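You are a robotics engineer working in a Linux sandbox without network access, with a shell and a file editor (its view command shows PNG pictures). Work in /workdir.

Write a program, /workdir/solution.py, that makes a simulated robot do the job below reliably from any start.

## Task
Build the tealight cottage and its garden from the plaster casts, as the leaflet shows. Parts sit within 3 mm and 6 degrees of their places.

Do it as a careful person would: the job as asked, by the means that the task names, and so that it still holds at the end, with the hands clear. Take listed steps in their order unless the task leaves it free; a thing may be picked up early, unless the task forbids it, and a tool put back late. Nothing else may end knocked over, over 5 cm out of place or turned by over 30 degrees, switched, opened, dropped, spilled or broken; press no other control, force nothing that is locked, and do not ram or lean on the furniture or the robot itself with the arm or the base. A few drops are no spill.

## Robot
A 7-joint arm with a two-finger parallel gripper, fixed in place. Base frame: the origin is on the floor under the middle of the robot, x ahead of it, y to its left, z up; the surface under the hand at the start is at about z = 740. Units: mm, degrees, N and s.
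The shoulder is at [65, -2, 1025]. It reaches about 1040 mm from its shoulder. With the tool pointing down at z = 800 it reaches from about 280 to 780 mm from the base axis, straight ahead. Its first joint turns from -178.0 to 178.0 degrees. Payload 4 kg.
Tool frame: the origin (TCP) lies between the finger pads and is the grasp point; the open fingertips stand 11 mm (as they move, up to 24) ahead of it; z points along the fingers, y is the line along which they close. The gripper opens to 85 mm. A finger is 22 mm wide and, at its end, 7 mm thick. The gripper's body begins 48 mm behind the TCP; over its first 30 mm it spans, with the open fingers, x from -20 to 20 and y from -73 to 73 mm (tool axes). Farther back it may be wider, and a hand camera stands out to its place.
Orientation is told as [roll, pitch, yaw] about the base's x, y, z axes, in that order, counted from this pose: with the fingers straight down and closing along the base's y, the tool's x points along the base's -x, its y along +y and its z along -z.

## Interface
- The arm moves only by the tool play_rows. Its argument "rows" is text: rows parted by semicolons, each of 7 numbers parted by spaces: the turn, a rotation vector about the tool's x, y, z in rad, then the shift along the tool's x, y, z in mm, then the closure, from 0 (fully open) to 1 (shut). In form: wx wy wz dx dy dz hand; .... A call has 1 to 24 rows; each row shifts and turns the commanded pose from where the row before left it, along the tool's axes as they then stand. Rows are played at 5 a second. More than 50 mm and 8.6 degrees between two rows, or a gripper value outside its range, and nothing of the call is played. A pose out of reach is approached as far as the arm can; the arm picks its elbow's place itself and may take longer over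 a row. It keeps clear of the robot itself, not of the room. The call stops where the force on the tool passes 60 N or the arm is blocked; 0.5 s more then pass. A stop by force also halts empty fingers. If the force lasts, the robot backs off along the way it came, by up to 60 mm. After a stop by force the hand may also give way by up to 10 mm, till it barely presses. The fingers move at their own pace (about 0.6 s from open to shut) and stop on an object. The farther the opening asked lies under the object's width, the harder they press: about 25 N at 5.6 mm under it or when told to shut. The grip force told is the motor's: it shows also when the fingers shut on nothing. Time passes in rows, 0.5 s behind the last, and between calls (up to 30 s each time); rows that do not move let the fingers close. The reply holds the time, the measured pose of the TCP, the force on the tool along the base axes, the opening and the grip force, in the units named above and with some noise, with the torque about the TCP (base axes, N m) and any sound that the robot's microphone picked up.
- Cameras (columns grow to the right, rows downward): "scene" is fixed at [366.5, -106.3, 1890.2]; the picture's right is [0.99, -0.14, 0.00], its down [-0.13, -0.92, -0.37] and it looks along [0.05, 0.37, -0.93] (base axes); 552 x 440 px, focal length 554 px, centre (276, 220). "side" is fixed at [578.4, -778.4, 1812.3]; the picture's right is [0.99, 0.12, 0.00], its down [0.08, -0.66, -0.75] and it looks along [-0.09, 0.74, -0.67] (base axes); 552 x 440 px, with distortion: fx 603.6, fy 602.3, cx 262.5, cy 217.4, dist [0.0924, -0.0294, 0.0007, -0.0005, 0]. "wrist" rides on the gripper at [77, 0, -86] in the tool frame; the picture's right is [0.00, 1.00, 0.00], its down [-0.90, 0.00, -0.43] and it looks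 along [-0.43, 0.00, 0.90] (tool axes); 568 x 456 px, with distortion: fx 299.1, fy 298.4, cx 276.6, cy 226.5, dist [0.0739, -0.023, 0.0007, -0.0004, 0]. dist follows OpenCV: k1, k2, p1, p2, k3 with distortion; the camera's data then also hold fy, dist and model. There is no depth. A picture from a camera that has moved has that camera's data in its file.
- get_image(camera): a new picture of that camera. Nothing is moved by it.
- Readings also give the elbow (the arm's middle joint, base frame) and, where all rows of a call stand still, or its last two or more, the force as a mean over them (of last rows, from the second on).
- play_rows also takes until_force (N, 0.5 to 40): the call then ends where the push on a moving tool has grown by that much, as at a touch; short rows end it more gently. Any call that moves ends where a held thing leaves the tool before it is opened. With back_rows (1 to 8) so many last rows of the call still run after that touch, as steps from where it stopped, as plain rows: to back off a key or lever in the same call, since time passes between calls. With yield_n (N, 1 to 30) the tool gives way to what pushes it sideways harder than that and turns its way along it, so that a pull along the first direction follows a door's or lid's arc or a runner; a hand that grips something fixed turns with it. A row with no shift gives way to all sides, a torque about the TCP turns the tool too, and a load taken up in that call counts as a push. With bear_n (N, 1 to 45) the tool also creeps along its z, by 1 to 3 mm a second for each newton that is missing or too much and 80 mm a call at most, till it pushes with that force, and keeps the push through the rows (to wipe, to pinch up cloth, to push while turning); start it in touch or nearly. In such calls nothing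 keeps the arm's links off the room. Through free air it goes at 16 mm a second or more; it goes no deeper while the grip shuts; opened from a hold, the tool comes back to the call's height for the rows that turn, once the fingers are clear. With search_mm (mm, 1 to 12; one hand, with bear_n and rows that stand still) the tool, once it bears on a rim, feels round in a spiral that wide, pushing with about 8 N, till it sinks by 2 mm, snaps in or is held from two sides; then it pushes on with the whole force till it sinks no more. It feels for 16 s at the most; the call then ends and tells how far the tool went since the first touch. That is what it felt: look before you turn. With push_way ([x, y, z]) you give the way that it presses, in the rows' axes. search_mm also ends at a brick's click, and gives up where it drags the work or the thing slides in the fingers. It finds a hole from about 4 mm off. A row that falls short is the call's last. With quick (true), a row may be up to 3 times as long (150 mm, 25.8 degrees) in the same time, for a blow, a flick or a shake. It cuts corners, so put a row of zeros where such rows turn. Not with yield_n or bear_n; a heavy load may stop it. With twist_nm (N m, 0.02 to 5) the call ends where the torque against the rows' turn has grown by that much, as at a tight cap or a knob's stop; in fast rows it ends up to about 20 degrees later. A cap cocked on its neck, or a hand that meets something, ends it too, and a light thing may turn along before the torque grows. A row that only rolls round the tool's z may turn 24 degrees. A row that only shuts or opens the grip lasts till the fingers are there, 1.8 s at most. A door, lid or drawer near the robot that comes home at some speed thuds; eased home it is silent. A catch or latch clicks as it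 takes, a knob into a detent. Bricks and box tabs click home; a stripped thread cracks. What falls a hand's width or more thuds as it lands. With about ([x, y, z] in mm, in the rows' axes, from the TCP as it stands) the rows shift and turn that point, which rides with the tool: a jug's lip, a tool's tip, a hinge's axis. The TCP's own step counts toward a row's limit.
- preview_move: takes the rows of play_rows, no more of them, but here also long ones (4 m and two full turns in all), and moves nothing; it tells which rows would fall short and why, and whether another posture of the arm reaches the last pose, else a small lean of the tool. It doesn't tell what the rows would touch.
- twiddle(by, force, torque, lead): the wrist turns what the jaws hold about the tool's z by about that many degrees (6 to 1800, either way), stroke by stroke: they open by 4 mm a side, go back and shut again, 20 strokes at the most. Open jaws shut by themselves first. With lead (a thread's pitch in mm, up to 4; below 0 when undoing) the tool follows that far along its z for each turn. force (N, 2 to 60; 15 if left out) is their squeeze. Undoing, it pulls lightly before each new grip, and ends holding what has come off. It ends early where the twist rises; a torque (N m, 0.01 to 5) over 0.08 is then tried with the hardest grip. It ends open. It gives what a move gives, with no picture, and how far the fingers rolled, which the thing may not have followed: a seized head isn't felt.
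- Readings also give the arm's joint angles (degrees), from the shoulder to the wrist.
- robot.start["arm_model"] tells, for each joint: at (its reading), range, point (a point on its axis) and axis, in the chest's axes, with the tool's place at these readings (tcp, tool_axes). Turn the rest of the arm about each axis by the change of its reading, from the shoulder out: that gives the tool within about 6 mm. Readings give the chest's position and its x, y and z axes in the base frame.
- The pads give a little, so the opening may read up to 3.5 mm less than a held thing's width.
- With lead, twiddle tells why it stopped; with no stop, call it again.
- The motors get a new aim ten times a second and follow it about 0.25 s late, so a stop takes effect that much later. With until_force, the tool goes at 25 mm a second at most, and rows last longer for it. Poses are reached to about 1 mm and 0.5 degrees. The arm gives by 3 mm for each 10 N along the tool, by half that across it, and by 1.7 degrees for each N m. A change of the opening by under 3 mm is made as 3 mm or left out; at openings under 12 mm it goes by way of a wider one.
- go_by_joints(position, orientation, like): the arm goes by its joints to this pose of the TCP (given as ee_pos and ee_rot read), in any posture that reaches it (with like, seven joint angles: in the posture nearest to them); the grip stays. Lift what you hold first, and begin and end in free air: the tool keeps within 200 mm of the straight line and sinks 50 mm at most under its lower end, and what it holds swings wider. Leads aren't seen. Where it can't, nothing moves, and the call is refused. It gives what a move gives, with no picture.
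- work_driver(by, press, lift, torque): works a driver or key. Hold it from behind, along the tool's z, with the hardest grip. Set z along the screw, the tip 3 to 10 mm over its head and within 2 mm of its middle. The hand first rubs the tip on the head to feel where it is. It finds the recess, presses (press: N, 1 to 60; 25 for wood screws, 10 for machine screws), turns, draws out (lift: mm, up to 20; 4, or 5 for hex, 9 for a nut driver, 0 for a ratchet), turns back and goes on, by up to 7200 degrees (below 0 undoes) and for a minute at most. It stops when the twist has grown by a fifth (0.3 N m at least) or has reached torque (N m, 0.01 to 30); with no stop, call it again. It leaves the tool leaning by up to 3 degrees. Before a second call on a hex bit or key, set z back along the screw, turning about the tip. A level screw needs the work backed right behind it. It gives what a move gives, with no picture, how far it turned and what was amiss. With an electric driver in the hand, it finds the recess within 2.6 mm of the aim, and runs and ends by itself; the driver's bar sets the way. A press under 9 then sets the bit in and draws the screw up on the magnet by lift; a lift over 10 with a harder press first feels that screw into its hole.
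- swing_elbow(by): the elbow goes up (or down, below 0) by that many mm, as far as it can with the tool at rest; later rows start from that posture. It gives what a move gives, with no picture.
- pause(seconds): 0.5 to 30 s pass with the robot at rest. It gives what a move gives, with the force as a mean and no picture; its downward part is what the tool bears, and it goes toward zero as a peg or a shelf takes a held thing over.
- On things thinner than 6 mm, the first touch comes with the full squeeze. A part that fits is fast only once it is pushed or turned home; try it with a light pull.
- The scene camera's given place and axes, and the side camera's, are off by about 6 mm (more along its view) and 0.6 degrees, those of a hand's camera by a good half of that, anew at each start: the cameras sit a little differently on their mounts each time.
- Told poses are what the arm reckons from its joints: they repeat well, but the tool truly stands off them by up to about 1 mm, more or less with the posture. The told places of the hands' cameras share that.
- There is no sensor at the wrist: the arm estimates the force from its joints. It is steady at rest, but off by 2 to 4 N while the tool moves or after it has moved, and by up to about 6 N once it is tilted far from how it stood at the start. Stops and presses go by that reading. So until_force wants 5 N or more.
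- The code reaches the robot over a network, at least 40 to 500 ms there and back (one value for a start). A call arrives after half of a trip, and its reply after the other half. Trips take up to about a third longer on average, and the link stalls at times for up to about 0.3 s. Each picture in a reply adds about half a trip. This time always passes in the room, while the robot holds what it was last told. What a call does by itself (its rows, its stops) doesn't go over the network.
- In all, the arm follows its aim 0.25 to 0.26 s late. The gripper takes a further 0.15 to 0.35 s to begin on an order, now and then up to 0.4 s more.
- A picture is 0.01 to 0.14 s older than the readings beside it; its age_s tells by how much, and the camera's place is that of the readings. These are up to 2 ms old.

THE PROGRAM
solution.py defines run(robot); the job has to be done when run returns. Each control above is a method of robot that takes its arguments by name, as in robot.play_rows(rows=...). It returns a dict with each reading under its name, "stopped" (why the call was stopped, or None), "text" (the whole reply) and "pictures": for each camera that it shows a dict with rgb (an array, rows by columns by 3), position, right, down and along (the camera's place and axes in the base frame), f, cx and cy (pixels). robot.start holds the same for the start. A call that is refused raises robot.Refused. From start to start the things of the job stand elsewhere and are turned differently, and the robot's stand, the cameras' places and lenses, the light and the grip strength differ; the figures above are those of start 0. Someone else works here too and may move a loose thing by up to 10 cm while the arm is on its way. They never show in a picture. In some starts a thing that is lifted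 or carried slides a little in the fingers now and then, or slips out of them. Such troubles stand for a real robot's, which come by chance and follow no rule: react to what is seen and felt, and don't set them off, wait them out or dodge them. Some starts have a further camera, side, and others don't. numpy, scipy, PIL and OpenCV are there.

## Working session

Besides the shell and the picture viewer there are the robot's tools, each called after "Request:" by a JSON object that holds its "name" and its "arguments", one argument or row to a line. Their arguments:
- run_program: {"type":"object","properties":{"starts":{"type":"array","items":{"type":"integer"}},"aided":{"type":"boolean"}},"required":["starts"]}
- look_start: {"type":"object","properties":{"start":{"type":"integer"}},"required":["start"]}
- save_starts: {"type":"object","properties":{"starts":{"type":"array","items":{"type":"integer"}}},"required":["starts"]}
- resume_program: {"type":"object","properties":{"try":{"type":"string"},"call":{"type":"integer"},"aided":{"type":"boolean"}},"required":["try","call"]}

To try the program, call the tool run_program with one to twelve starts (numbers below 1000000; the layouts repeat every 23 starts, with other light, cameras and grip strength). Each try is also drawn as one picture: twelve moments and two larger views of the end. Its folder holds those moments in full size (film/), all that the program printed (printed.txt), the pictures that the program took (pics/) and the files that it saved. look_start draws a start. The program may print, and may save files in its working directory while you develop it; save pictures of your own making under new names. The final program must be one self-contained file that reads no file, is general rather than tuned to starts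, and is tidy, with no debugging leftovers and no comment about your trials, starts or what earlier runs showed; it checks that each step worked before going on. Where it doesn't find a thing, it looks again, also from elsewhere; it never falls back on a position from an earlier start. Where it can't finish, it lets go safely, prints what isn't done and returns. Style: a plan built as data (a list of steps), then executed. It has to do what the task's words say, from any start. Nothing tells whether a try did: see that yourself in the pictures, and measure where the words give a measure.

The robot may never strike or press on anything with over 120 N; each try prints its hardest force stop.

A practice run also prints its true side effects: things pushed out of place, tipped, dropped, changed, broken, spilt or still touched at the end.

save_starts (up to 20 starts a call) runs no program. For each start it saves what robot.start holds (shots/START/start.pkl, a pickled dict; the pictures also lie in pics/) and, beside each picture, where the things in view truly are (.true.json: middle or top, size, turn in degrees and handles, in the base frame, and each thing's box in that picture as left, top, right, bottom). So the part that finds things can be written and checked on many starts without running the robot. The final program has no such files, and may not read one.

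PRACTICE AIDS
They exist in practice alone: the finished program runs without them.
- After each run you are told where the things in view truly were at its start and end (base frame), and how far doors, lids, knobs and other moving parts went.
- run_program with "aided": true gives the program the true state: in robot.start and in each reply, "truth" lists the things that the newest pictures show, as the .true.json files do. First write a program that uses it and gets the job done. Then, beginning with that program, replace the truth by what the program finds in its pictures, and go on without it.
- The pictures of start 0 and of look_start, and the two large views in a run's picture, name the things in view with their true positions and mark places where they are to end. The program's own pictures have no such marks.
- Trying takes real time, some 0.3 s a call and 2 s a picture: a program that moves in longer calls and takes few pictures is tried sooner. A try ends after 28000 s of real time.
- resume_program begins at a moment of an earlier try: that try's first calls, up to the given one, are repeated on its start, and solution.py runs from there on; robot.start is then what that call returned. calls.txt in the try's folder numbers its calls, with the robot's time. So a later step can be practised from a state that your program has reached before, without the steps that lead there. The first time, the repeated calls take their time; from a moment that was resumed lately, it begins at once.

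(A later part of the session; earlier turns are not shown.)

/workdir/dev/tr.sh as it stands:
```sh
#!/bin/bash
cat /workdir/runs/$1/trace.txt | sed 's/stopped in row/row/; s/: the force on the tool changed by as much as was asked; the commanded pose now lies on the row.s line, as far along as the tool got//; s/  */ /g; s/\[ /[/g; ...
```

```bash
cd /workdir && cat src/0_head.py src/d_hand.py
```

```text
import contextlib
import itertools
from collections import Counter, namedtuple
from functools import cached_property, lru_cache

import cv2
import numpy as np
from scipy.spatial import ConvexHull, cKDTree
from scipy.spatial.transform import Rotation


def trace(*words, show=None):
    pass
# ---------------------------------------------------------------- the hand and the arm

CAMERA_MOUNT = pose((76.6, 0, -86.4), spin((0, -25.5, 0)) @ spin((0, 0, 90)))
WIDEST = 85.0
PAD_WIDTH, PAD_LENGTH = 22.0, 37.3
SHIFT_STEP, TURN_STEP = 1.0, 0.5
FIRM_SQUEEZE, HARD_SQUEEZE, WEAK_JAWS = 14.0, 28.0, 19.5


def fingertips(opening):
    """How far the fingertips stand ahead of the TCP; the fingers swing on links."""
    return np.sqrt(57.5 ** 2 - (opening / 2 - 5.7) ** 2) - 33.2


def link(a, b, radius, width):
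    """A bar between two pivots in y and z."""
    angles = np.arange(8) * np.pi / 4
    return prism([(y + radius * np.cos(t), z + radius * np.sin(t)) for y, z in (a, b) for t in angles], width)


def pad_outline(opening):
    """A pad's face in the tool's x and z."""
    tip, edge = fingertips(opening), PAD_WIDTH / 2
    half = [(edge, tip - PAD_LENGTH), (edge, tip - 3.6), (edge - 1.1, tip - 1.1), (edge - 3.6, tip)]
    return np.array(half + [(-x, z) for x, z in half[::-1]])


@lru_cache(maxsize=None)
def hand_shape(opening):
    """The gripper at a whole-numbered opening, with its cameras and the wrist."""
    tip, y = fingertips(opening), opening / 2
    swing = 0.8 * (1 - opening / WIDEST)
    elbow = (30.6 + 31.5 * np.cos(swing) + 4.1 * np.sin(swing), -83.5 + 31.5 * np.sin(swing) - 4.1 * np.cos(swing))
    finger = [Solid([(x, y + thick, z) for x, z in pad_outline(opening) for thick in (0, 6.6)]),
              box(15, (y + 6.6, y + 13.5), (tip - 40, tip - 5)),
              link((y + 8, tip - 44.5), (y + 24, tip - 51), 6.5, 28),
              link((y + 25.5, tip - 51), elbow, 7.5, 26),
              link((y + 8, tip - 44.5), (13.2, -77.5), 6.5, 39)]
    body = [prism([(-16, -50), (16, -50), (-43, -85), (43, -85), (-38, -108), (38, -108)], 36),
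            lathe([(38, -105), (39, -262)], sides=12), lathe([(60, -258), (60, -360)], sides=12),
            box((-55, -30), 36, (-125, -86)), box((30, 82), 94, (-170, -144)), box((35, 70), 12, (-130, -102)),
            box(27, 27, (-28, -2)).moved(CAMERA_MOUNT)]
    return Shape(finger + [s.moved(turn(z=180)) for s in finger] + body, step=4.0)


@lru_cache(maxsize=None)
def finger_screen(opening):
    """The fingers, slightly enlarged, as they block the hand camera's view."""
    solids = hand_shape(opening).solids[:11]
    return Shape([Solid(s.points + 0.7 * np.sign(s.points - s.points.mean(0))) for s in solids])


# The stretch left in the arm, the wrist's distance from the first axis and its angle from straight ahead,
# the elbow's height, the wrist's bend (in all, and in the arm's plane) and the last joint's roll.
Posture = namedtuple("Posture", "slack radius swing elbow bend nod roll")


class Trouble(Exception):
    """A step has gone wrong in a way that a fresh look and another attempt may mend; `thing` is the one at fault."""

    def __init__(self, words, thing=None):
        super().__init__(words)
        self.thing = thing


class Arm:
    """Moves the tool, and keeps its last measured pose."""

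    def __init__(self, robot):
        self.robot = robot
        model = robot.start["arm_model"]
        joints = np.array(model["point"]) + robot.start["chest position"]
        self.shoulder = np.r_[joints[0, :2], joints[1, 2]]
        self.upper, self.fore = np.linalg.norm(joints[3] - joints[1]), np.linalg.norm(joints[5] - joints[3])
        self.wrist = np.linalg.norm(np.subtract(model["tcp"], model["point"][5]))
        self.correction = np.eye(4)
        self.bias = np.zeros(3)
        self.closure, self.strength = 0.0, np.inf
        self.note(robot.start)

    def note(self, reply):
        self.pose = pose(np.array(reply["ee_pos"]) + self.bias, from_euler(reply["ee_rot"]))
        self.opening, self.squeeze = reply["opening"], reply["finger_force"]
        self.force = np.array(reply["ft_force"])
        _, upright, swivel, _, _, bend, self.roll = reply["joint angles"]
        self.twisted = upright < -30 or abs(swivel) > 70 or bend < 5 or "near the robot" in (reply.get("stopped") or "")
        self.elbow = reply["elbow"][2]

    def look(self):
        """A picture from the hand; it also tells the tool's pose more finely than the readings do."""
        view = View(self.robot.get_image(camera="wrist")["pictures"]["wrist"], self.correction)
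        view.tool, view.opening = view.told @ inv(CAMERA_MOUNT), self.opening
        view.screens = [(finger_screen(int(round(self.opening))), view.tool)]
        self.bias = self.bias + view.tool[:3, 3] - self.pose[:3, 3]
        self.pose = view.tool
        return view

    def posture(self, T):
        """How the arm stands at some poses, with its elbow up."""
        T = np.asarray(T)
        z = T[..., :3, 2]
        span = T[..., :3, 3] - self.wrist * z - self.shoulder
        length = np.linalg.norm(span, axis=-1, keepdims=True)
        along = span / length
        above = unit(UP - along * along[..., 2:])
        cosine = np.clip((self.fore ** 2 + length ** 2 - self.upper ** 2) / (2 * self.fore * length), -1, 1)
        forearm = along * cosine - above * np.sqrt(1 - cosine ** 2)
        hinge = np.cross(forearm, z)
        straight = (forearm * z).sum(-1)
        return Posture(slack=self.upper + self.fore - length[..., 0],
                       radius=np.linalg.norm(span[..., :2], axis=-1),
                       swing=np.degrees(np.abs(np.arctan2(span[..., 1], span[..., 0]))),
                       elbow=self.shoulder[2] + span[..., 2] - self.fore * forearm[..., 2],
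                       bend=np.degrees(np.arccos(np.clip(straight, -1, 1))),
                       nod=np.degrees(np.arctan2((hinge * np.cross(above, along)).sum(-1), straight)),
                       roll=np.degrees(np.arctan2((hinge * T[..., :3, 0]).sum(-1), -(hinge * T[..., :3, 1]).sum(-1))))

    def strain(self, T):
        """How awkward poses are for the arm: 0 if easy, infinite if out of its reach or apt to flip the wrist."""
        slack, radius, swing, _, bend, nod, roll = self.posture(T)
        cost = (np.maximum(35 - slack, 0) / 30 + np.maximum(np.abs(roll) - 130, 0) / 30 + np.maximum(swing - 92, 0) / 12
                + np.maximum(bend - 100, 0) / 15 + np.maximum(32 - nod, 0) / 12)
        beyond = (slack < 7) | (slack > 460) | (radius < 130) | (swing > 118) | (bend > 113) | (nod < 12) | (np.abs(roll) > 165)
        return np.where(beyond, np.inf, cost)

    def polar(self, T, roll=None):
        """A pose as azimuth, radius, height, the tool's lean (two numbers) and its twist."""
        v = T[:3, 3] - self.shoulder
        local = spin((0, 0, -heading(v))) @ T[:3, :3]
        tilt = unit(np.cross(-UP, local[:, 2])) * np.degrees(np.arccos(np.clip(-local[2, 2], -1, 1)))
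        twist = heading((spin(-tilt) @ local)[:, 0])
        roll = float(self.posture(T).roll) if roll is None else roll
        return np.array([heading(v), np.hypot(*v[:2]), T[2, 3], tilt[0], tilt[1], roll + wrap(twist - roll)])

    def from_polar(self, q):
        around = spin((0, 0, q[0]))
        return pose(np.r_[self.shoulder[:2] + q[1] * around[:2, 0], q[2]],
                    around @ spin((q[3], q[4], 0)) @ spin((0, 0, q[5] + 180)) @ TOOL_DOWN)

    def arc(self, start, goal, roll=None, pace=1.0):
        """Poses round the robot from one pose to another, which keep the last joint within its range."""
        a, b = self.polar(start, roll), self.polar(goal)
        d = b - a
        distance = np.linalg.norm([np.radians(d[0]) * max(a[1], b[1]), d[1], d[2]])
        angle = abs(d[0] + d[5]) + 2 * np.hypot(d[3], d[4]) + abs(d[0]) * np.radians(max(np.hypot(*a[3:5]), np.hypot(*b[3:5])))
        return [self.from_polar(a + d * t) for t in eased(max(distance / 45, angle / 7.8) / pace)]

    def within_reach(self, T):
        """The pose, drawn toward the robot and tipped outward as far as the arm's length and its wrist require."""
        inward = unit((self.shoulder - T[:3, 3]) * (1, 1, 0))
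        for _ in range(4):
            slack, _, _, _, bend, _, _ = self.posture(T)
            T = shift(*inward * max(9 - slack, 0)) @ about(T[:3, 3], 0.6 * max(bend - 114, 0) * np.cross(UP, inward)) @ T
        return T

    def rows(self, start, poses):
        """The text of the rows; what rounding takes from one row is given to the next."""
        rows = []
        for T in poses:
            d = offset(start, T)
            way, turned = d[:3].round(1), np.radians(d[3:]).round(3)
            start = start @ nudge(np.r_[way, np.degrees(turned)])
            rows.append("%.3f %.3f %.3f %.1f %.1f %.1f %.3f" % (*turned, *way, self.closure))
        return ";".join(rows)

    def play(self, poses, rest=0, **options):
        """Runs through poses and stands still for some rows. Returns why the arm stopped early, if it did."""
        start = self.pose
        poses = list(poses) + [(list(poses) or [start])[-1]] * rest
        for chunk in np.array_split(np.arange(len(poses)), -(-len(poses) // 24)):
            part = [poses[i] for i in chunk]
            reply = self.robot.play_rows(rows=self.rows(start, part), **options)
            self.note(reply)
            start = part[-1]
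            if reply["stopped"]:
                return reply["stopped"]
            if not options and self.short_of(start):
                self.raise_elbow()
                self.note(self.robot.play_rows(rows=self.rows(self.pose, line(self.pose, start, 15)[:24])))
                if self.short_of(start):
                    return "fell short"
        return None

    def short_of(self, goal):
        miss = offset(goal, self.pose)
        return np.linalg.norm(miss[:3]) > 12 or np.linalg.norm(miss[3:]) > 4

    def move(self, poses, rest=1, **options):
        stopped = self.play(poses, rest, **options)
        if stopped:
            raise Trouble(f"the arm stopped: {stopped}")

    def nearest(self, goal, points, weights, way):
        """The arm moves by whole steps only. This is the pose among them that best brings some points on the
        tool onto the lines through their goals; a slight lean makes up for a fraction of a step."""
        now, wanted = euler(self.pose), apply(goal, points)
        steps = np.round(wrap(euler(goal) - now) / TURN_STEP) + list(itertools.product(range(-2, 3), repeat=3))
        options = []
        for angles in now + TURN_STEP * steps:
            T = pose(self.pose[:3, 3], from_euler(angles))
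            needed = np.average(wanted - apply(T, points), axis=0, weights=weights)
            T = shift(*np.round(needed / SHIFT_STEP) * SHIFT_STEP) @ T
            options.append((stray(T, goal, points, weights, way) ** 2 + (0.12 * np.linalg.norm(offset(goal, T)[3:])) ** 2, T))
        return min(options, key=lambda option: option[0])[1]

    def jaws(self, opening):
        self.closure = float(np.clip(1 - opening / WIDEST, 0, 1))
        self.play([], rest=1)
        self.play([], rest=1)

    def gauge_strength(self):
        """Shuts the empty jaws to learn how strong they are."""
        self.jaws(0)
        self.strength = self.squeeze
        self.jaws(WIDEST)

    def grip(self, width):
        """Closes on a part. Strong jaws would crush plaster: they touch it first and then tighten by steps,
        and start over if the squeeze has turned out hard."""
        if self.strength < WEAK_JAWS:
            return self.jaws(0)
        for attempt in range(4):
            if attempt:
                self.jaws(width + 3)
            for under in (0.8, 2.4, 4.0, 5.6, width):
                self.jaws(width - under)
                if self.squeeze > FIRM_SQUEEZE:
                    break
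            if self.squeeze < HARD_SQUEEZE or not self.holds(width):
                return

    @property
    def carries(self):
        return self.squeeze > FIRM_SQUEEZE / 3 and self.opening > 2

    def holds(self, width):
        return self.carries and abs(self.opening + 1 - width) < 4

    def raise_elbow(self):
        """The elbow drifts sideways as the arm moves; this puts it back up."""
        sag = float(self.posture(self.pose).elbow - self.elbow)
        if sag > 8:
            self.note(self.robot.swing_elbow(by=round(sag) + 10))
            trace("elbow", round(sag), round(float(self.posture(self.pose).elbow - self.elbow)))

    def unwind(self):
        """Brings an arm that has got into a twisted posture back to a plain one, high over the table."""
        azimuth = np.clip(self.polar(self.pose)[0], -75, 75)
        for radius in (480, 400, 560, 480):
            T = self.from_polar([azimuth, radius, 1120, 0, 0, 0])
            with contextlib.suppress(self.robot.Refused):
                return self.note(self.robot.go_by_joints(position=T[:3, 3].tolist(), orientation=euler(T).tolist(),
                                                         like=[azimuth, 20, 0, 75, 0, 85, 0]))
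            self.raise_elbow()
            self.play(self.arc(self.pose, T, self.roll)[:6], rest=1)
        raise Trouble("the arm is stuck in its posture")


def euler(T):
    return Rotation.from_matrix(T[:3, :3] @ TOOL_DOWN).as_euler("xyz", degrees=True)


def from_euler(angles):
    return Rotation.from_euler("xyz", angles, degrees=True).as_matrix() @ TOOL_DOWN


def stray(T, goal, points, weights, way):
    """How far some points on the tool lie beside the lines through their goals, as a root mean square."""
    beside = np.cross(apply(T, points) - apply(goal, points), way)
    return np.sqrt(np.average((beside ** 2).sum(1), weights=weights))


def line(start, goal, step=25.0):
    d = offset(start, goal)
    rows = max(np.linalg.norm(d[:3]) / step, np.linalg.norm(d[3:]) / 6)
    return [start @ nudge(d * t) for t in eased(rows)] if rows > 0.01 else []


def eased(rows):
    """Shares of a way, row by row, that start and end softly; no step is longer than 1 / rows."""
    count = int(np.ceil(rows))
    steps = np.ones(max(count, 1)) if count < 2 else np.r_[0.3, 0.7, np.ones(count - 2), 0.65, 0.35, 0.1]
    return np.cumsum(steps) / steps.sum()
```

```bash
cd /workdir && cat dev/t_debug.py && cat dev/ed.py && cat dev/ev.sh dev/rec.sh dev/fall.sh
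```

```text
def _debug():
    import pickle,time,traceback,base64
    global trace,run
    np.set_printoptions(precision=2,suppress=True,linewidth=200,legacy='1.25')
    calls=[];log=[];lines=[];shows=[];state={'calls':0};saves={}
    KINDS={k.name:k for k in PARTS+[BASE,RACK]}
    look=Arm.look
    def mylook(self):
        v=look(self);v.index=len(log);log.append(('v',cv2.imencode('.png',v.rgb)[1],v.told,v.opening));return v
    Arm.look=mylook
    def pack(t): return t and (t.kind and t.kind.name,t.T,None if t.kind else t.shape.corners)
    def unpack(p): return p and (Thing(KINDS[p[0]],p[1]) if p[0] else Thing(None,p[1],Shape([Solid(p[2])])))
    def save(name):
        b=state['b']
        saves[name]=dict(calls=state['calls'],base=pack(b.base),rack=pack(b.rack),loose=[pack(t) for t in b.loose],clutter=[pack(t) for t in b.clutter],
            built={s.name:T for s,T in b.built.items()},corr=b.arm.correction,bias=b.arm.bias,table=b.table,outline=b.outline,closure=b.arm.closure,strength=b.arm.strength,
            mishaps=list(b.mishaps),scene=state['scene'],hold=b.held and (pack(b.held.was),(b.held.grasp.tool,b.held.grasp.width,b.held.grasp.contact),b.held.first,b.held.taken_at,b.held.T),step=state.get('step'))
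    init=Builder.__init__
    def myinit(self,robot):
        if RESUME:
            S=pickle.loads(base64.b64decode(RESUME));state['calls']=S['calls'];state['first']=S['step']
            robot.start['pictures']=dict(robot.start.get('pictures') or {},**S['scene'])
        state['scene']={k:dict(v) for k,v in robot.start['pictures'].items()}
        init(self,robot);state['b']=self
        if RESUME:
            self.base,self.rack=unpack(S['base']),unpack(S['rack']);self.loose=[unpack(p) for p in S['loose']];self.clutter=[unpack(p) for p in S['clutter']]
            self.built={STEPS[n]:T for n,T in S['built'].items()};self.arm.correction=S['corr'];self.table=S['table'];self.calibrated=True;self.arm.closure=S['closure']
            self.arm.bias=S['bias'];self.mishaps=S.get('mishaps') or [self.arm.pose[:3,3]]*(S['mode']=='trouble')
            h=S.get('hold') or S.get('held') and ((S['held'][0],S['taken']@S['held'][1],None),S['grasp'][1:],S['held'][1],S['taken'],S['held'][1])
            if h: self.held=Held(unpack(h[0]),Grasp(KINDS[h[0][0]],*h[1]),h[2],h[3]);self.held.T=h[4]
            self.arm.strength=S.get('strength',25);self.arm.gauge_strength=lambda:None
            survey=self.survey
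            def first(): 
                self.survey=survey
                if S['mode']=='trouble': self.free_hand();survey()
                if S['mode']=='survey': survey()
            self.survey=first
    Builder.__init__=myinit
    see=Builder.see_through
    def mysee(self,step):
        if step in self.built: return
        state['step']=step.name;save(step.name);lines.append('STEP %s @%d'%(step.name,state['calls']));see(self,step)
        if step.name==STOP: raise KeyboardInterrupt
    Builder.see_through=mysee
    def trace(*w,show=None):
        tag=''
        if w[0]=='STEP': return
        if w[0]=='TROUBLE':
            n='T%d'%sum(k[0]=='T' for k in saves);save(n);w=w+(n,'@%d'%state['calls'])
        if show:
            v,shape,T,others=show;tag='[%d/%d] '%(len(shows),v.index)
            shows.append((v.index,v.edges_of(shape,T,others)[1],str(w[0]),T))
        lines.append(tag+' '.join(str(x) for x in w))
    class Counted:
        def __init__(self,robot): self.r=robot;self.start=dict(robot.start);self.Refused=robot.Refused
        def __getattr__(self,n):
            f=getattr(self.r,n)
            def g(**k):
                state['calls']+=1;r=f(**k);state['clock']=r.get('clock')
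                t=r.get('text','');calls.append((n,k,{a:b for a,b in r.items() if a!='pictures'}))
                extra=[l for l in t.split('\n') if 'sound' in l or 'heard' in l or 'thud' in l]
                if extra: lines.append('SOUND @%d '%state['calls']+' '.join(extra))
                if r.get('stopped') and 'as much as was asked' not in r['stopped']: lines.append('STOP @%d '%state['calls']+r['stopped'])
                return r
            return g
    real=run
    def run(robot):
        t0=time.process_time()
        try: real(Counted(robot))
        except KeyboardInterrupt: pass
        except Exception:
            lines.append(traceback.format_exc());print('CRASH',lines[-1][-120:])
        b=state['b']
        print('built',len(b.built),'N',b.arm.strength,'presses',sum(l.startswith('pressed') for l in lines))
        open('trace.txt','w').write('\n'.join(lines)+'\ncpu %.0f\n'%(time.process_time()-t0))
        pickle.dump((log,{k:v for k,v in state['scene']['wrist'].items() if k!='rgb'}),open('log.pkl','wb'))
        pickle.dump((shows,b.arm.correction),open('shows.pkl','wb'));pickle.dump(calls,open('calls.pkl','wb'));pickle.dump(saves,open('saves.pkl','wb'))
_debug()
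if 'BIAS' in OPT:
    _sight=Builder.sight
    def _biased(self,step,turned):
        a=np.radians(137*PLAN.index(step));return shift(np.cos(a)*OPT['BIAS'],np.sin(a)*OPT['BIAS'],0)@_sight(self,step,turned)
    Builder.sight=_biased
if 'DROP' in OPT:
    import zlib
    _insert=Builder.insert;_D={}
    def _dropping(self,step,move):
        arm=self.arm
        if not _D:
            _D['rng']=np.random.default_rng(zlib.crc32(self.robot.start['pictures']['wrist']['rgb'].tobytes())+int(OPT.get('SEED',0)))
            p=np.array([{TEALIGHT:0.3,RIDGE:0.5,SLAB:0.4,POST:0.6}.get(s.kind,1) for s in PLAN]);p[:int(OPT.get('FIRST',0))]=0
            _D['steps']=set(_D['rng'].choice(20,int(OPT['DROP']),replace=False,p=p/p.sum()))
        rng=_D['rng'];n=PLAN.index(step)
        if n not in _D['steps']: return _insert(self,step,move)
        _D['steps'].remove(n);u=rng.uniform()
        if u<0.45:
            T=arm.within_reach(shift(*rng.normal(size=2)*8,rng.uniform(10,40))@about(arm.pose[:3,3],rng.normal(size=3)*12)@arm.pose)
            arm.move(line(arm.pose,shift(z=25)@arm.pose,15)+line(shift(z=25)@arm.pose,shift(z=10)@T,15))
        else:
            way=(self.base.T@step.place)[:3,:3]@step.way
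            path=route(arm,shift(*way*(step.depth+15))@move.target@inv(self.held.T),self.riders(),self.room(),0.6)
            arm.move(path[:max(1,int(len(path)*(rng.uniform(0.15,0.8) if u<0.85 else 1)))])
        trace('DROPPED',step.name,round(u,2),(arm.pose@self.held.T)[:3,3].round())
        arm.jaws(min(arm.opening+20,85))
        raise Trouble('dropped')
    Builder.insert=_dropping
import glob
def _f(f): return glob.glob('/workdir/src/'+f.replace('.py','')+'*.py')[0]
def sub(f,a,b):
    f=_f(f);s=open(f).read();assert s.count(a)==1,(f,s.count(a),a[:60]);open(f,'w').write(s.replace(a,b))
def cut(f,a,z,b):
    f=_f(f);s=open(f).read();i=s.index(a);j=s.index(z,i+1);open(f,'w').write(s[:i]+b+s[j:])
#!/bin/bash
# events of all runs with this number
for d in /workdir/runs/$1*; do b=$(basename $d); echo "== $b"; /workdir/dev/tr.sh $b | sed 's/  */ /g; s/\[ /[/g; s/ \]/]/g' | awk '/^STEP/{s=$0;n=0} /^pressed/{n++} /^(TROUBLE|SOUND|STOP|SLID|UNSTEADY|felt|Traceback|cpu)/||/hold SLID/||(/^pressed/&&n>1)||(/^grasp/&&($NF>0||$(NF-1)>0)){if(s)print s; s=""; print "   " substr($0,1,130)}'; done
#!/bin/bash
# recovery story of runs
for d in /workdir/runs/$1*; do b=$(basename $d); echo "== $b"; /workdir/dev/tr.sh $b | awk -v W=${2:-120} '/^STEP/{s=$0;on=0} /^(DROPPED|TROUBLE|UNSTEADY)/{on=1} on&&!/^(miss|base|slot|elbow|fallen|opening)/&&!/\] (hold|between|guide) [0-9]/{if(s)print s; s=""; if($1=="stock"){x="stock " $2; n=split($0,a,/\), \(/); for(i=1;i<=n;i++) if(a[i]!~/, 0(\)\])?$/) x=x " " a[i]; $0=x}; sub(/^\[[0-9]*\//,"["); if($1=="pressed"||$1=="down")$0=$1 " " $2; if($2=="pin")sub(/\] \[.*/,"]"); print "  " substr($0,1,W)}'; done
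export OMP_NUM_THREADS=1 OPENBLAS_NUM_THREADS=1; cd /workdir; python3 dev/fall.py a x 0 1 2 3 4 > /tmp/a.txt 2>&1 & python3 dev/fall.py b 5 6 7 8 9 > /tmp/b.txt 2>&1; wait; cat /tmp/a.txt /tmp/b.txt | sed 's/array//g; s/  */ /g; s/[][()]//g' | cut -c1-${1:-110}; python3 -c "
import cv2,numpy as np;cv2.imwrite('/workdir/view/a.png',np.vstack([cv2.imread('/workdir/view/%s.png'%n) for n in 'ab']))"
```

```bash
cd /workdir && cat src/c_kit.py src/e_stray.py
```

```text
# ---------------------------------------------------------------- the kit and the plan

TABLE = 740.0
ROUND = tuple(range(0, 360, 15))

# A way to hold a part: the axis along which the jaws close, the part's width there, the outline of
# the faces that the pads meet (in the other two axes), spots on them to aim at, a cost, and the
# least share of the largest possible contact that will do.
Grip = namedtuple("Grip", "axis width face spots cost least", defaults=[0.3])


def patch(u, v):
    (u0, u1), (v0, v1) = span(u), span(v)
    return [(u0, v0), (u1, v0), (u1, v1), (u0, v1)]


class Kind:
    """A sort of thing.

    `tint` is its colour beside the table's, `turns` are the turns about its z that leave it the same,
    and `twins` are poses with the same outline, which only a close look tells apart. `rests` are
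    the poses in which it may be stood on the table for a new grasp, the upright one first.
    """

    def __init__(self, name, solids, tint, turns=(0, 180), twins=(), grips=(), rests=(np.eye(4),), shutters=(), **looks):
        self.name, self.shape, self.tint = name, Shape(solids, **looks), np.array(tint)
        self.turns, self.twins, self.grips, self.rests, self.shutters = turns, twins, grips, rests, shutters


def wall(name, length, shutters):
    """A wall, with blue shutters at some distances from its middle."""
    grips = [Grip(1, 6.85, patch(length, (0, 55.4)), [(0, 46), (-14, 46), (14, 46), (-length / 2 + 9, 28), (length / 2 - 9, 28)], 0.0),
             Grip(0, length, patch(6.85, (0, 55.4)), [(0, 42), (0, 28)], 1.5, 0.12),
             Grip(2, 55.4, patch(length, 6.85), [(0, 0), (-length / 4, 0), (length / 4, 0)], 1.5, 0.12)]
    on_end = shift(z=length / 2) @ turn(y=90) @ shift(z=-27.7)
    return Kind(name, [box(length, 6.85, (0, 55.4))], (-0.43, 0.0, 0.2), grips=grips, rests=(np.eye(4), on_end),
                shutters=[(side * x, z) for side in (-1, 1) for x in shutters for z in range(23, 41, 2)])


def both_sides(solid):
    return [solid, solid.moved(turn(z=180))]


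BASE = Kind("base", [box(200, 162, (0, 16)), lathe([(19.6, 10.2), (19.6, 16)], 0, 23, sides=36, hole=True)]
            + [box((x - 9.3, x + 9.3), (y - 9.3, y + 9.3), (7.2, 16), hole=True) for x in (-48, 48) for y in (-9, 55)]
            + [lathe([(11.5, 8.2), (11.5, 16)], x, -33, hole=True) for x in (-78, 78)]
            + [box((x - 28.45, x + 28.45), (-70.85, -63.15), (8.2, 16), hole=True) for x in (-44, 44)],
            (-0.69, 0.3, 0.0), turns=(0,), twins=[turn(z=180)])
SLOTS = [shift(0, y, 8) for y in range(-100, 101, 40)]
RACK = Kind("rack", [box(100, 244, (2, 18))] + [box(100, (y - 4.6, y + 4.6), (8, 18), hole=True) for y in range(-100, 101, 40)],
            (-0.4, 0.0, -0.5), step=3.0)
TEALIGHT = Kind("tealight", [lathe([(19.1, 0), (19.1, 16.5)], sides=36), lathe([(2.4, 16.5), (4.6, 23.4), (0, 34)], sides=12)],
                (-0.31, 0.0, 0.33), turns=ROUND, step=3.0, grips=[Grip(1, 38.2, patch(9, (0, 16.5)), [(0, 12)], 0.0)])
POST = Kind("post", [box(17.8, 17.8, (0, 64.6)), box((5, 8.9), 8.2, (0, 64.6), hole=True), box(8.2, (5, 8.9), (0, 64.6), hole=True),
                     lathe([(2.9, 64.6), (2.9, 69.3), (1.75, 72)], sides=12)],
            (-0.4, 0.0, -0.6), turns=(0,), twins=[turn(z=a) for a in (90, 180, 270)], step=1.5,
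            grips=[Grip(axis, 17.8, patch(17.8, (0, 64.6)), [(0, 52), (0, 43), (0, 33)], 0.0) for axis in (0, 1)])
SIDE_WALL = wall("side wall", 52.7, [9.6])
DOOR_WALL = wall("door wall", 84.5, [14.5, 33.5])
WINDOW_WALL = wall("window wall", 84.5, [7.6, 26.6])
DOOR = [(x, z) for x in (-4, 0, 4) for z in range(13, 32, 3)]
GABLE = Kind("gable", [prism([(-46, 0), (46, 0), (46, 7.5), (8.5, 36.7), (-8.5, 36.7), (-46, 7.5)], 18),
                       lathe([(2.95, 36.7), (2.95, 56), (1.77, 59)], sides=12)]
             + both_sides(prism([(46, 0), (46, 7.5), (50.3, 12.6), (53.1, 10.2), (51.5, 0)], 18)), (-0.44, 0.0, 0.05),
             grips=[Grip(0, 18, [(-46, 0), (46, 0), (46, 7.5), (8.5, 36.7), (-8.5, 36.7), (-46, 7.5)], [(0, 22)], 0.0),
                    Grip(1, 5.9, patch(3, (39, 56)), [(0, 47)], 2.5)])
RIDGE = Kind("ridge", [box(123.6, 15.7, (0, 11.4))] + both_sides(lathe([(3.7, 0), (3.7, 11.4)], 48, sides=16, hole=True)),
             (-0.37, -0.03, -0.4), grips=[Grip(1, 15.7, patch(123.6, (0, 11.4)), [(0, 7)], 0.0),
                                        Grip(2, 11.4, patch(80, 15.7), [(0, 0)], 1.0)])
DORMER = [(-14, 9.5), (-3.3, 22.3), (12.5, 9.5)]
SLAB = Kind("slab", [box(123.5, 46, (4, 9.5)),
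                     Solid([(x, y, z) for x in (-11, 11) for y, z in DORMER] + [(0, 0.2, 27), (0, 22.2, 9.5)])]
            + both_sides(box((32.5, 37.5), 35, (0, 4))), (-1.16, -0.24, -0.25), turns=(0,), twins=[turn(z=180)],
            grips=[Grip(0, 22, DORMER, [(-2, 15)], 0.0), Grip(1, 46, patch(123.5, (4, 9.5)), [(0, 7)], 0.5)])
POT = Kind("chimney pot", [lathe([(7.45, 0), (7.45, 19.3)]), lathe([(9, 19.3), (9, 23.9)]),
                           lathe([(3.55, 0), (3.55, 19.3)], sides=16, hole=True), lathe([(3.55, 19.3), (3.55, 23.9)], sides=16, hole=True)],
           (-0.8, -0.12, -0.7), turns=ROUND, grips=[Grip(1, 18, patch(6, (19.3, 23.9)), [(0, 21.6)], 0.0)])
FENCE = Kind("fence", [box(56, 7, (0, 11))]
             + [Solid([(x + u, y, z) for u, z in [(-3.45, 11), (3.45, 11), (3.45, 28), (0, 32), (-3.45, 28)] for y in (-3, 3)])
                for x in range(-24, 25, 12)], (-0.35, 0.0, 0.2), step=1.5,
             grips=[Grip(1, 6, patch(56, (12, 29)), [(0, 22)], 0.0), Grip(0, 56, patch(6, (0, 28)), [(0, 22), (0, 8)], 0.5, 0.12)])
FIR = Kind("fir", [lathe([(10.9, 0), (10.9, 17.7)]), lathe([(12.2, 17.7), (15.2, 19.6), (10.3, 30.2)]),
                   lathe([(10.3, 30.2), (12.4, 32.2), (7.2, 42.5)]), lathe([(7.2, 42.5), (9, 44.5), (0, 60)])],
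           (-0.32, 0.35, -0.9), turns=ROUND, matt=True, grips=[Grip(1, 30, patch(7, (17.6, 21.6)), [(0, 19.6)], 0.0)])
RACKED = [FENCE, SIDE_WALL, DOOR_WALL, WINDOW_WALL]
OUTERMOST = [SLAB, POT, FENCE, FIR]
PARTS = [TEALIGHT, POST, GABLE, RIDGE, SLAB, POT, FIR] + RACKED


class Step:
    """One part to set: its place in the base's frame, how far it slides in, the earlier steps whose
    parts carry or guide it, and the direction that it comes from (in its own frame)."""

    def __init__(self, name, kind, place, depth, guides=(), way=UP):
        self.name, self.kind, self.place, self.depth, self.guides, self.way = name, kind, place, depth, guides, way


ROOF = shift(0, -46, 79.5) @ turn(x=38) @ shift(0, 23.9, -4)
BETWEEN_EAVE_AND_RIDGE = spin((-19, 0, 0)) @ UP
PLAN = [
    Step("tealight", TEALIGHT, flat(0, 23, 10.2, 0), 5.8),
    Step("front left post", POST, flat(-48, -9, 7.2, 0), 8.8),
    Step("front right post", POST, flat(48, -9, 7.2, 90), 8.8),
    Step("back right post", POST, flat(48, 55, 7.2, 180), 8.8),
    Step("back left post", POST, flat(-48, 55, 7.2, 270), 8.8),
    Step("window wall", WINDOW_WALL, flat(0, 55, 16, 0), 56, ("back left post", "back right post")),
    Step("left wall", SIDE_WALL, flat(-48, 23, 16, 90), 56, ("front left post", "back left post")),
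    Step("right wall", SIDE_WALL, flat(48, 23, 16, 90), 56, ("front right post", "back right post")),
    Step("door wall", DOOR_WALL, flat(0, -9, 16, 0), 56, ("front left post", "front right post")),
    Step("left gable", GABLE, flat(-48, 23, 72, 0), 7.2, ("front left post", "back left post")),
    Step("right gable", GABLE, flat(48, 23, 72, 0), 7.2, ("front right post", "back right post")),
    Step("ridge", RIDGE, flat(0, 23, 108.7, 0), 22.3, ("left gable", "right gable")),
    Step("back slab", SLAB, flat(0, 23, 0, 180) @ ROOF, 8, ("left gable", "right gable"), BETWEEN_EAVE_AND_RIDGE),
    Step("front slab", SLAB, flat(0, 23, 0, 0) @ ROOF, 8, ("left gable", "right gable"), BETWEEN_EAVE_AND_RIDGE),
    Step("left chimney pot", POT, flat(-48, 23, 120.2, 0), 11, ("left gable",)),
    Step("right chimney pot", POT, flat(48, 23, 120.2, 0), 11, ("right gable",)),
    Step("left fence", FENCE, flat(-44, -67, 8.2, 0), 7.8),
    Step("right fence", FENCE, flat(44, -67, 8.2, 0), 7.8),
    Step("left fir", FIR, flat(-78, -33, 8.2, 0), 7.8),
    Step("right fir", FIR, flat(78, -33, 8.2, 0), 7.8),
]
STEPS = {step.name: step for step in PLAN}
# ---------------------------------------------------------------- finding parts that have fallen

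SEARCH_REACH = 130.0
DICE = np.random.default_rng(0)


def silhouette(view, hulls):
    """The pixels that some convex sets of points cover; what reaches behind the camera is cut off."""
    mask = np.zeros(view.rgb.shape[:2], np.uint8)
    for hull in hulls:
        local = apply(inv(view.T), hull)
        if local[:, 2].min() < 30 < local[:, 2].max():
            local = np.linspace(local[:, None], local[None], 30).reshape(-1, 3)
        if local[:, 2].max() > 30:
            paint(mask, [view.pixels(local[local[:, 2] >= 30])], 1)
    return mask > 0


def strangeness(view, kind, known, table, outline):
    """Per pixel: 1 where something unknown has the colour of a kind, below 0 where the table, the base or the
    rack seems to lie bare, and 0 where it can't be told."""
    tint = tints(view.rgb) - table
    hidden = grown(~silhouette(view, [np.c_[outline[:, 0], np.full(len(outline), TABLE)]]), 8)
    marks = 1.0 * ((((tint - kind.tint) / TINT_SPREAD)[..., :2] ** 2).sum(-1) < 4)
    for thing in known:
        covered = silhouette(view, [apply(thing.T, solid.points) for solid in thing.shape.material])
        if thing.kind in (BASE, RACK) and covered.any():
            odd = tint - np.median(tint[covered], axis=0)
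            marks[without_specks(covered & (odd[..., 0] > -0.07) & (np.abs(odd[..., 1]) < 0.1) & (odd[..., 2] < 0.3), 200)] = -0.3
            hidden |= grown(covered, 2) & grown(~covered, 2)
        else:
            hidden |= grown(covered, 2)
    marks[without_specks(is_table(tint), 200)] = -1
    marks[hidden] = np.minimum(marks[hidden], 0) / 3
    return cv2.GaussianBlur((marks * ~hand_mask(view)).astype(np.float32), (0, 0), 1.5)


@lru_cache(maxsize=None)
def skin(shape):
    """Points spread evenly over a shape's surface (about its centre), with their normals scaled to their areas."""
    triangles = np.vstack([s.points[s.hull.simplices] for s in shape.material])
    normals = np.vstack([s.hull.equations[:, :3] for s in shape.material])
    areas = np.linalg.norm(np.cross(triangles[:, 1] - triangles[:, 0], triangles[:, 2] - triangles[:, 0]), axis=1) / 2
    picks = DICE.choice(len(areas), 4000, p=areas / areas.sum())
    points, normals = np.einsum("nk,nkd->nd", DICE.dirichlet([1, 1, 1], 4000), triangles[picks]), normals[picks]
    outer = ~np.any([s.depth(points + 0.1 * normals) > 0 for s in shape.material], axis=0)
    keys = np.c_[np.floor(points / np.sqrt(areas.sum() / 110)), np.round(normals)][outer]
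    groups = np.unique(keys + 0.0, axis=0, return_inverse=True)[1].ravel() == np.arange(len(np.unique(keys + 0.0, axis=0)))[:, None]
    return groups @ points[outer] / groups.sum(1)[:, None] - shape.centre, groups @ normals[outer] * areas.sum() / 4000


def cover(shape, centres, rotations, views, marks):
    """For many poses of a shape: the sum of the marks in its outlines and the outlines' area, in mm²."""
    points, normals = (a @ rotations.transpose(0, 2, 1) for a in skin(shape))
    points = points + centres[:, None]
    total = area = 0.0
    for view, mark in zip(views, marks):
        pixels = view.project(points)
        shown = np.abs((normals * unit(view.eye - centres)[:, None]).sum(-1)) / 2
        total = total + (shown * view.sample(mark, pixels) * view.within(pixels)).sum(1)
        area = area + shown.sum(1)
    return total - 0.1 * area * np.maximum(TABLE - 1 - points[..., 2].min(1), 0), area


def edge_distances(view, mark):
    """How far each pixel lies from an edge of the marked area: a picture for each direction, one below the other."""
    near = grown(mark > 0.4, 4)
    return np.vstack([cv2.distanceTransform((~(near & (ridge > 0.25))).astype(np.uint8), cv2.DIST_L2, 3)
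                      for ridge in np.split(view.ridges, DIRECTIONS)]).clip(0, 100)


def contour(shape, centres, rotations, views, distances, reach):
    """For many poses of a shape: how well its edges lie on those of the pictures, from 0 to 1."""
    points, tangents, n1, n2, crease = shape.marks
    some = np.linspace(0, len(points) - 1, min(len(points), int(240 - 160 * crease.mean()))).astype(int)
    points, tangents, n1, n2 = (a[some] @ rotations.transpose(0, 2, 1) for a in (points - shape.centre, tangents, n1, n2))
    points, met, shown = points + centres[:, None], 0.0, 1e-6
    for view, distance in zip(views, distances):
        a, b = ((n * (view.eye - centres)[:, None]).sum(-1) > 0 for n in (n1, n2))
        poses, picks = np.nonzero((a != b) | a & crease[some] & (not shape.matt))
        pixels = view.project(points[poses, picks])
        way = view.project(points[poses, picks] + tangents[poses, picks]) - pixels
        weights = np.linalg.norm(way, axis=1) * view.within(pixels)
        x, y = np.clip(pixels + 0.5, 0, view.size - 1).astype(int).T
        layer = np.round(np.arctan2(-way[:, 0], way[:, 1]) / np.pi * DIRECTIONS).astype(int) % DIRECTIONS
        met = met + np.bincount(poses, weights / (1 + (distance[y + layer * view.size[1], x] / reach) ** 2), len(centres))
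        shown = shown + np.bincount(poses, weights, len(centres))
    return met / shown


def likely_poses(shape, place, views, marks):
    """Poses about a place that fill the marks and meet their edges, found by a swarm of random climbs."""
    def merit(centres, rotations, reach):
        total, area = cover(shape, centres, rotations, views, marks)
        return total / (area + usual_area) + contour(shape, centres, rotations, views, distances, reach)

    usual_area = len(views) * np.linalg.norm(skin(shape)[1], axis=1).sum() / 4
    distances = [edge_distances(view, mark) for view, mark in zip(views, marks)]
    steps = np.arange(-SEARCH_REACH, SEARCH_REACH, 4)
    cells = np.stack(np.meshgrid(place[0] + steps, place[1] + steps, TABLE + np.arange(3, 145, 4)), axis=-1)
    cells = cells.reshape(len(steps), -1, 3)
    shown = np.array([view.sample(mark, view.project(cells)) * view.within(view.project(cells)) for view, mark in zip(views, marks)])
    cells = cells[(shown.sum(0) > 1.2) & (shown.min(0) > -0.7)]
    if not len(cells):
        return []
    centres = cells[DICE.integers(len(cells), size=3000)]
    rotations = Rotation.from_quat(DICE.normal(size=(3000, 4))).as_matrix()
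    for count, rounds, stride, reach in ((3000, 2, 0.4, 8), (1000, 10, 0.25, 6), (350, 25, 0.14, 4), (100, 40, 0.06, 2.5)):
        merits = merit(centres, rotations, reach)
        best = np.argsort(-merits)[:count]
        centres, rotations, merits = centres[best], rotations[best], merits[best]
        for _ in range(rounds):
            moves = DICE.normal(size=(count, 6)) * DICE.uniform(0, stride, (count, 1))
            trial = centres + moves[:, :3] * shape.radius * 0.6, Rotation.from_rotvec(moves[:, 3:]).as_matrix() @ rotations
            new = merit(*trial, reach)
            better = new > merits
            centres[better], rotations[better], merits[better] = trial[0][better], trial[1][better], new[better]
    poses = []
    for k in np.argsort(-merits):
        T = pose(centres[k], rotations[k]) @ shift(*-shape.centre)
        if all(cKDTree(apply(other, shape.corners)).query(apply(T, shape.corners))[0].max() > 3.5 for other in poses):
            poses.append(T)
    return poses[:12]


def settled(shape, T, known):
    """A pose, brought to rest on the table, the base or the rack where it nearly does so."""
    normals = Solid(shape.corners).planes[:, :3] @ T[:3, :3].T
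    down = normals[normals[:, 2].argmin()]
    if down[2] < -np.cos(max(np.radians(2.5), 1.5 / shape.radius)):
        T = about(apply(T, shape.centre), np.degrees(np.cross(UP, down))) @ T
    tops = [thing.top for thing in known if thing.kind in (BASE, RACK) and thing.underlies(apply(T, shape.centre))]
    gap = min(apply(T, shape.corners)[:, 2].min() - np.r_[TABLE, tops], key=abs)
    return shift(z=-gap * (abs(gap) < 1.7)) @ T


def right_way_round(thing, views, others):
    """Settles what a part's outline leaves open. A wall's shutters tell which wall it is and where its top is."""
    def turned(angle):
        return thing.T @ about(thing.shape.centre, (0, angle, 0))

    if thing.kind.turns is ROUND:
        return Thing(thing.kind, thing.T @ turn(z=heading(thing.T[2])))
    if thing.kind is RIDGE and lean(thing.T) > 90:
        return Thing(RIDGE, turned(180))
    if thing.kind is SIDE_WALL:
        readings = [Thing(SIDE_WALL, turned(angle)) for angle in (0, 90, 180, 270)]
    elif thing.kind.shutters:
        readings = [Thing(kind, turned(angle)) for kind in (DOOR_WALL, WINDOW_WALL) for angle in (0, 180)]
    else:
        return thing
    trace("blue", [round(paintwork(wall, wall.kind.shutters, views, others)[:, 0].mean(), 2) for wall in readings])
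    return max(readings, key=lambda wall: paintwork(wall, wall.kind.shutters, views, others)[:, 0].mean())


def find_fallen(kind, place, views, known, table, outline):
    """Searches close pictures of a place for a part in any pose. Returns it, or None."""
    marks = [strangeness(view, kind, known, table, outline) for view in views]
    others, fits = [thing.body for thing in known if thing.kind], []
    for T in likely_poses(kind.shape, place, views, marks):
        fit = locate(kind, T, views, [4, 4, 4, 8, 8, 8], others, (7, 5, 3, 2, 2))
        total, area = cover(kind.shape, apply(fit.T, [kind.shape.centre]), fit.T[None, :3, :3], views, marks)
        trace("fallen", kind.name, round(fit.support, 2), round(fit.evidence), (total / area).round(2), apply(fit.T, kind.shape.centre).round(1), fit.T[2, :3].round(2))
        if total[0] > 0.1 * area[0] and fit.support > 0.55:
            fits.append(fit)
    if not fits:
        return None
    best = locate(kind, settled(kind.shape, surest(fits).T, known), views, [2, 2, 0, 0, 0, 3], others, (4, 2.5, 2))
    trace("found", kind.name, round(best.support, 2), apply(best.T, kind.shape.centre).round(1), best.T[2, :3].round(2), show=(views[-1], kind.shape, best.T, others))
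    return right_way_round(Thing(kind, best.T), views, others)
```

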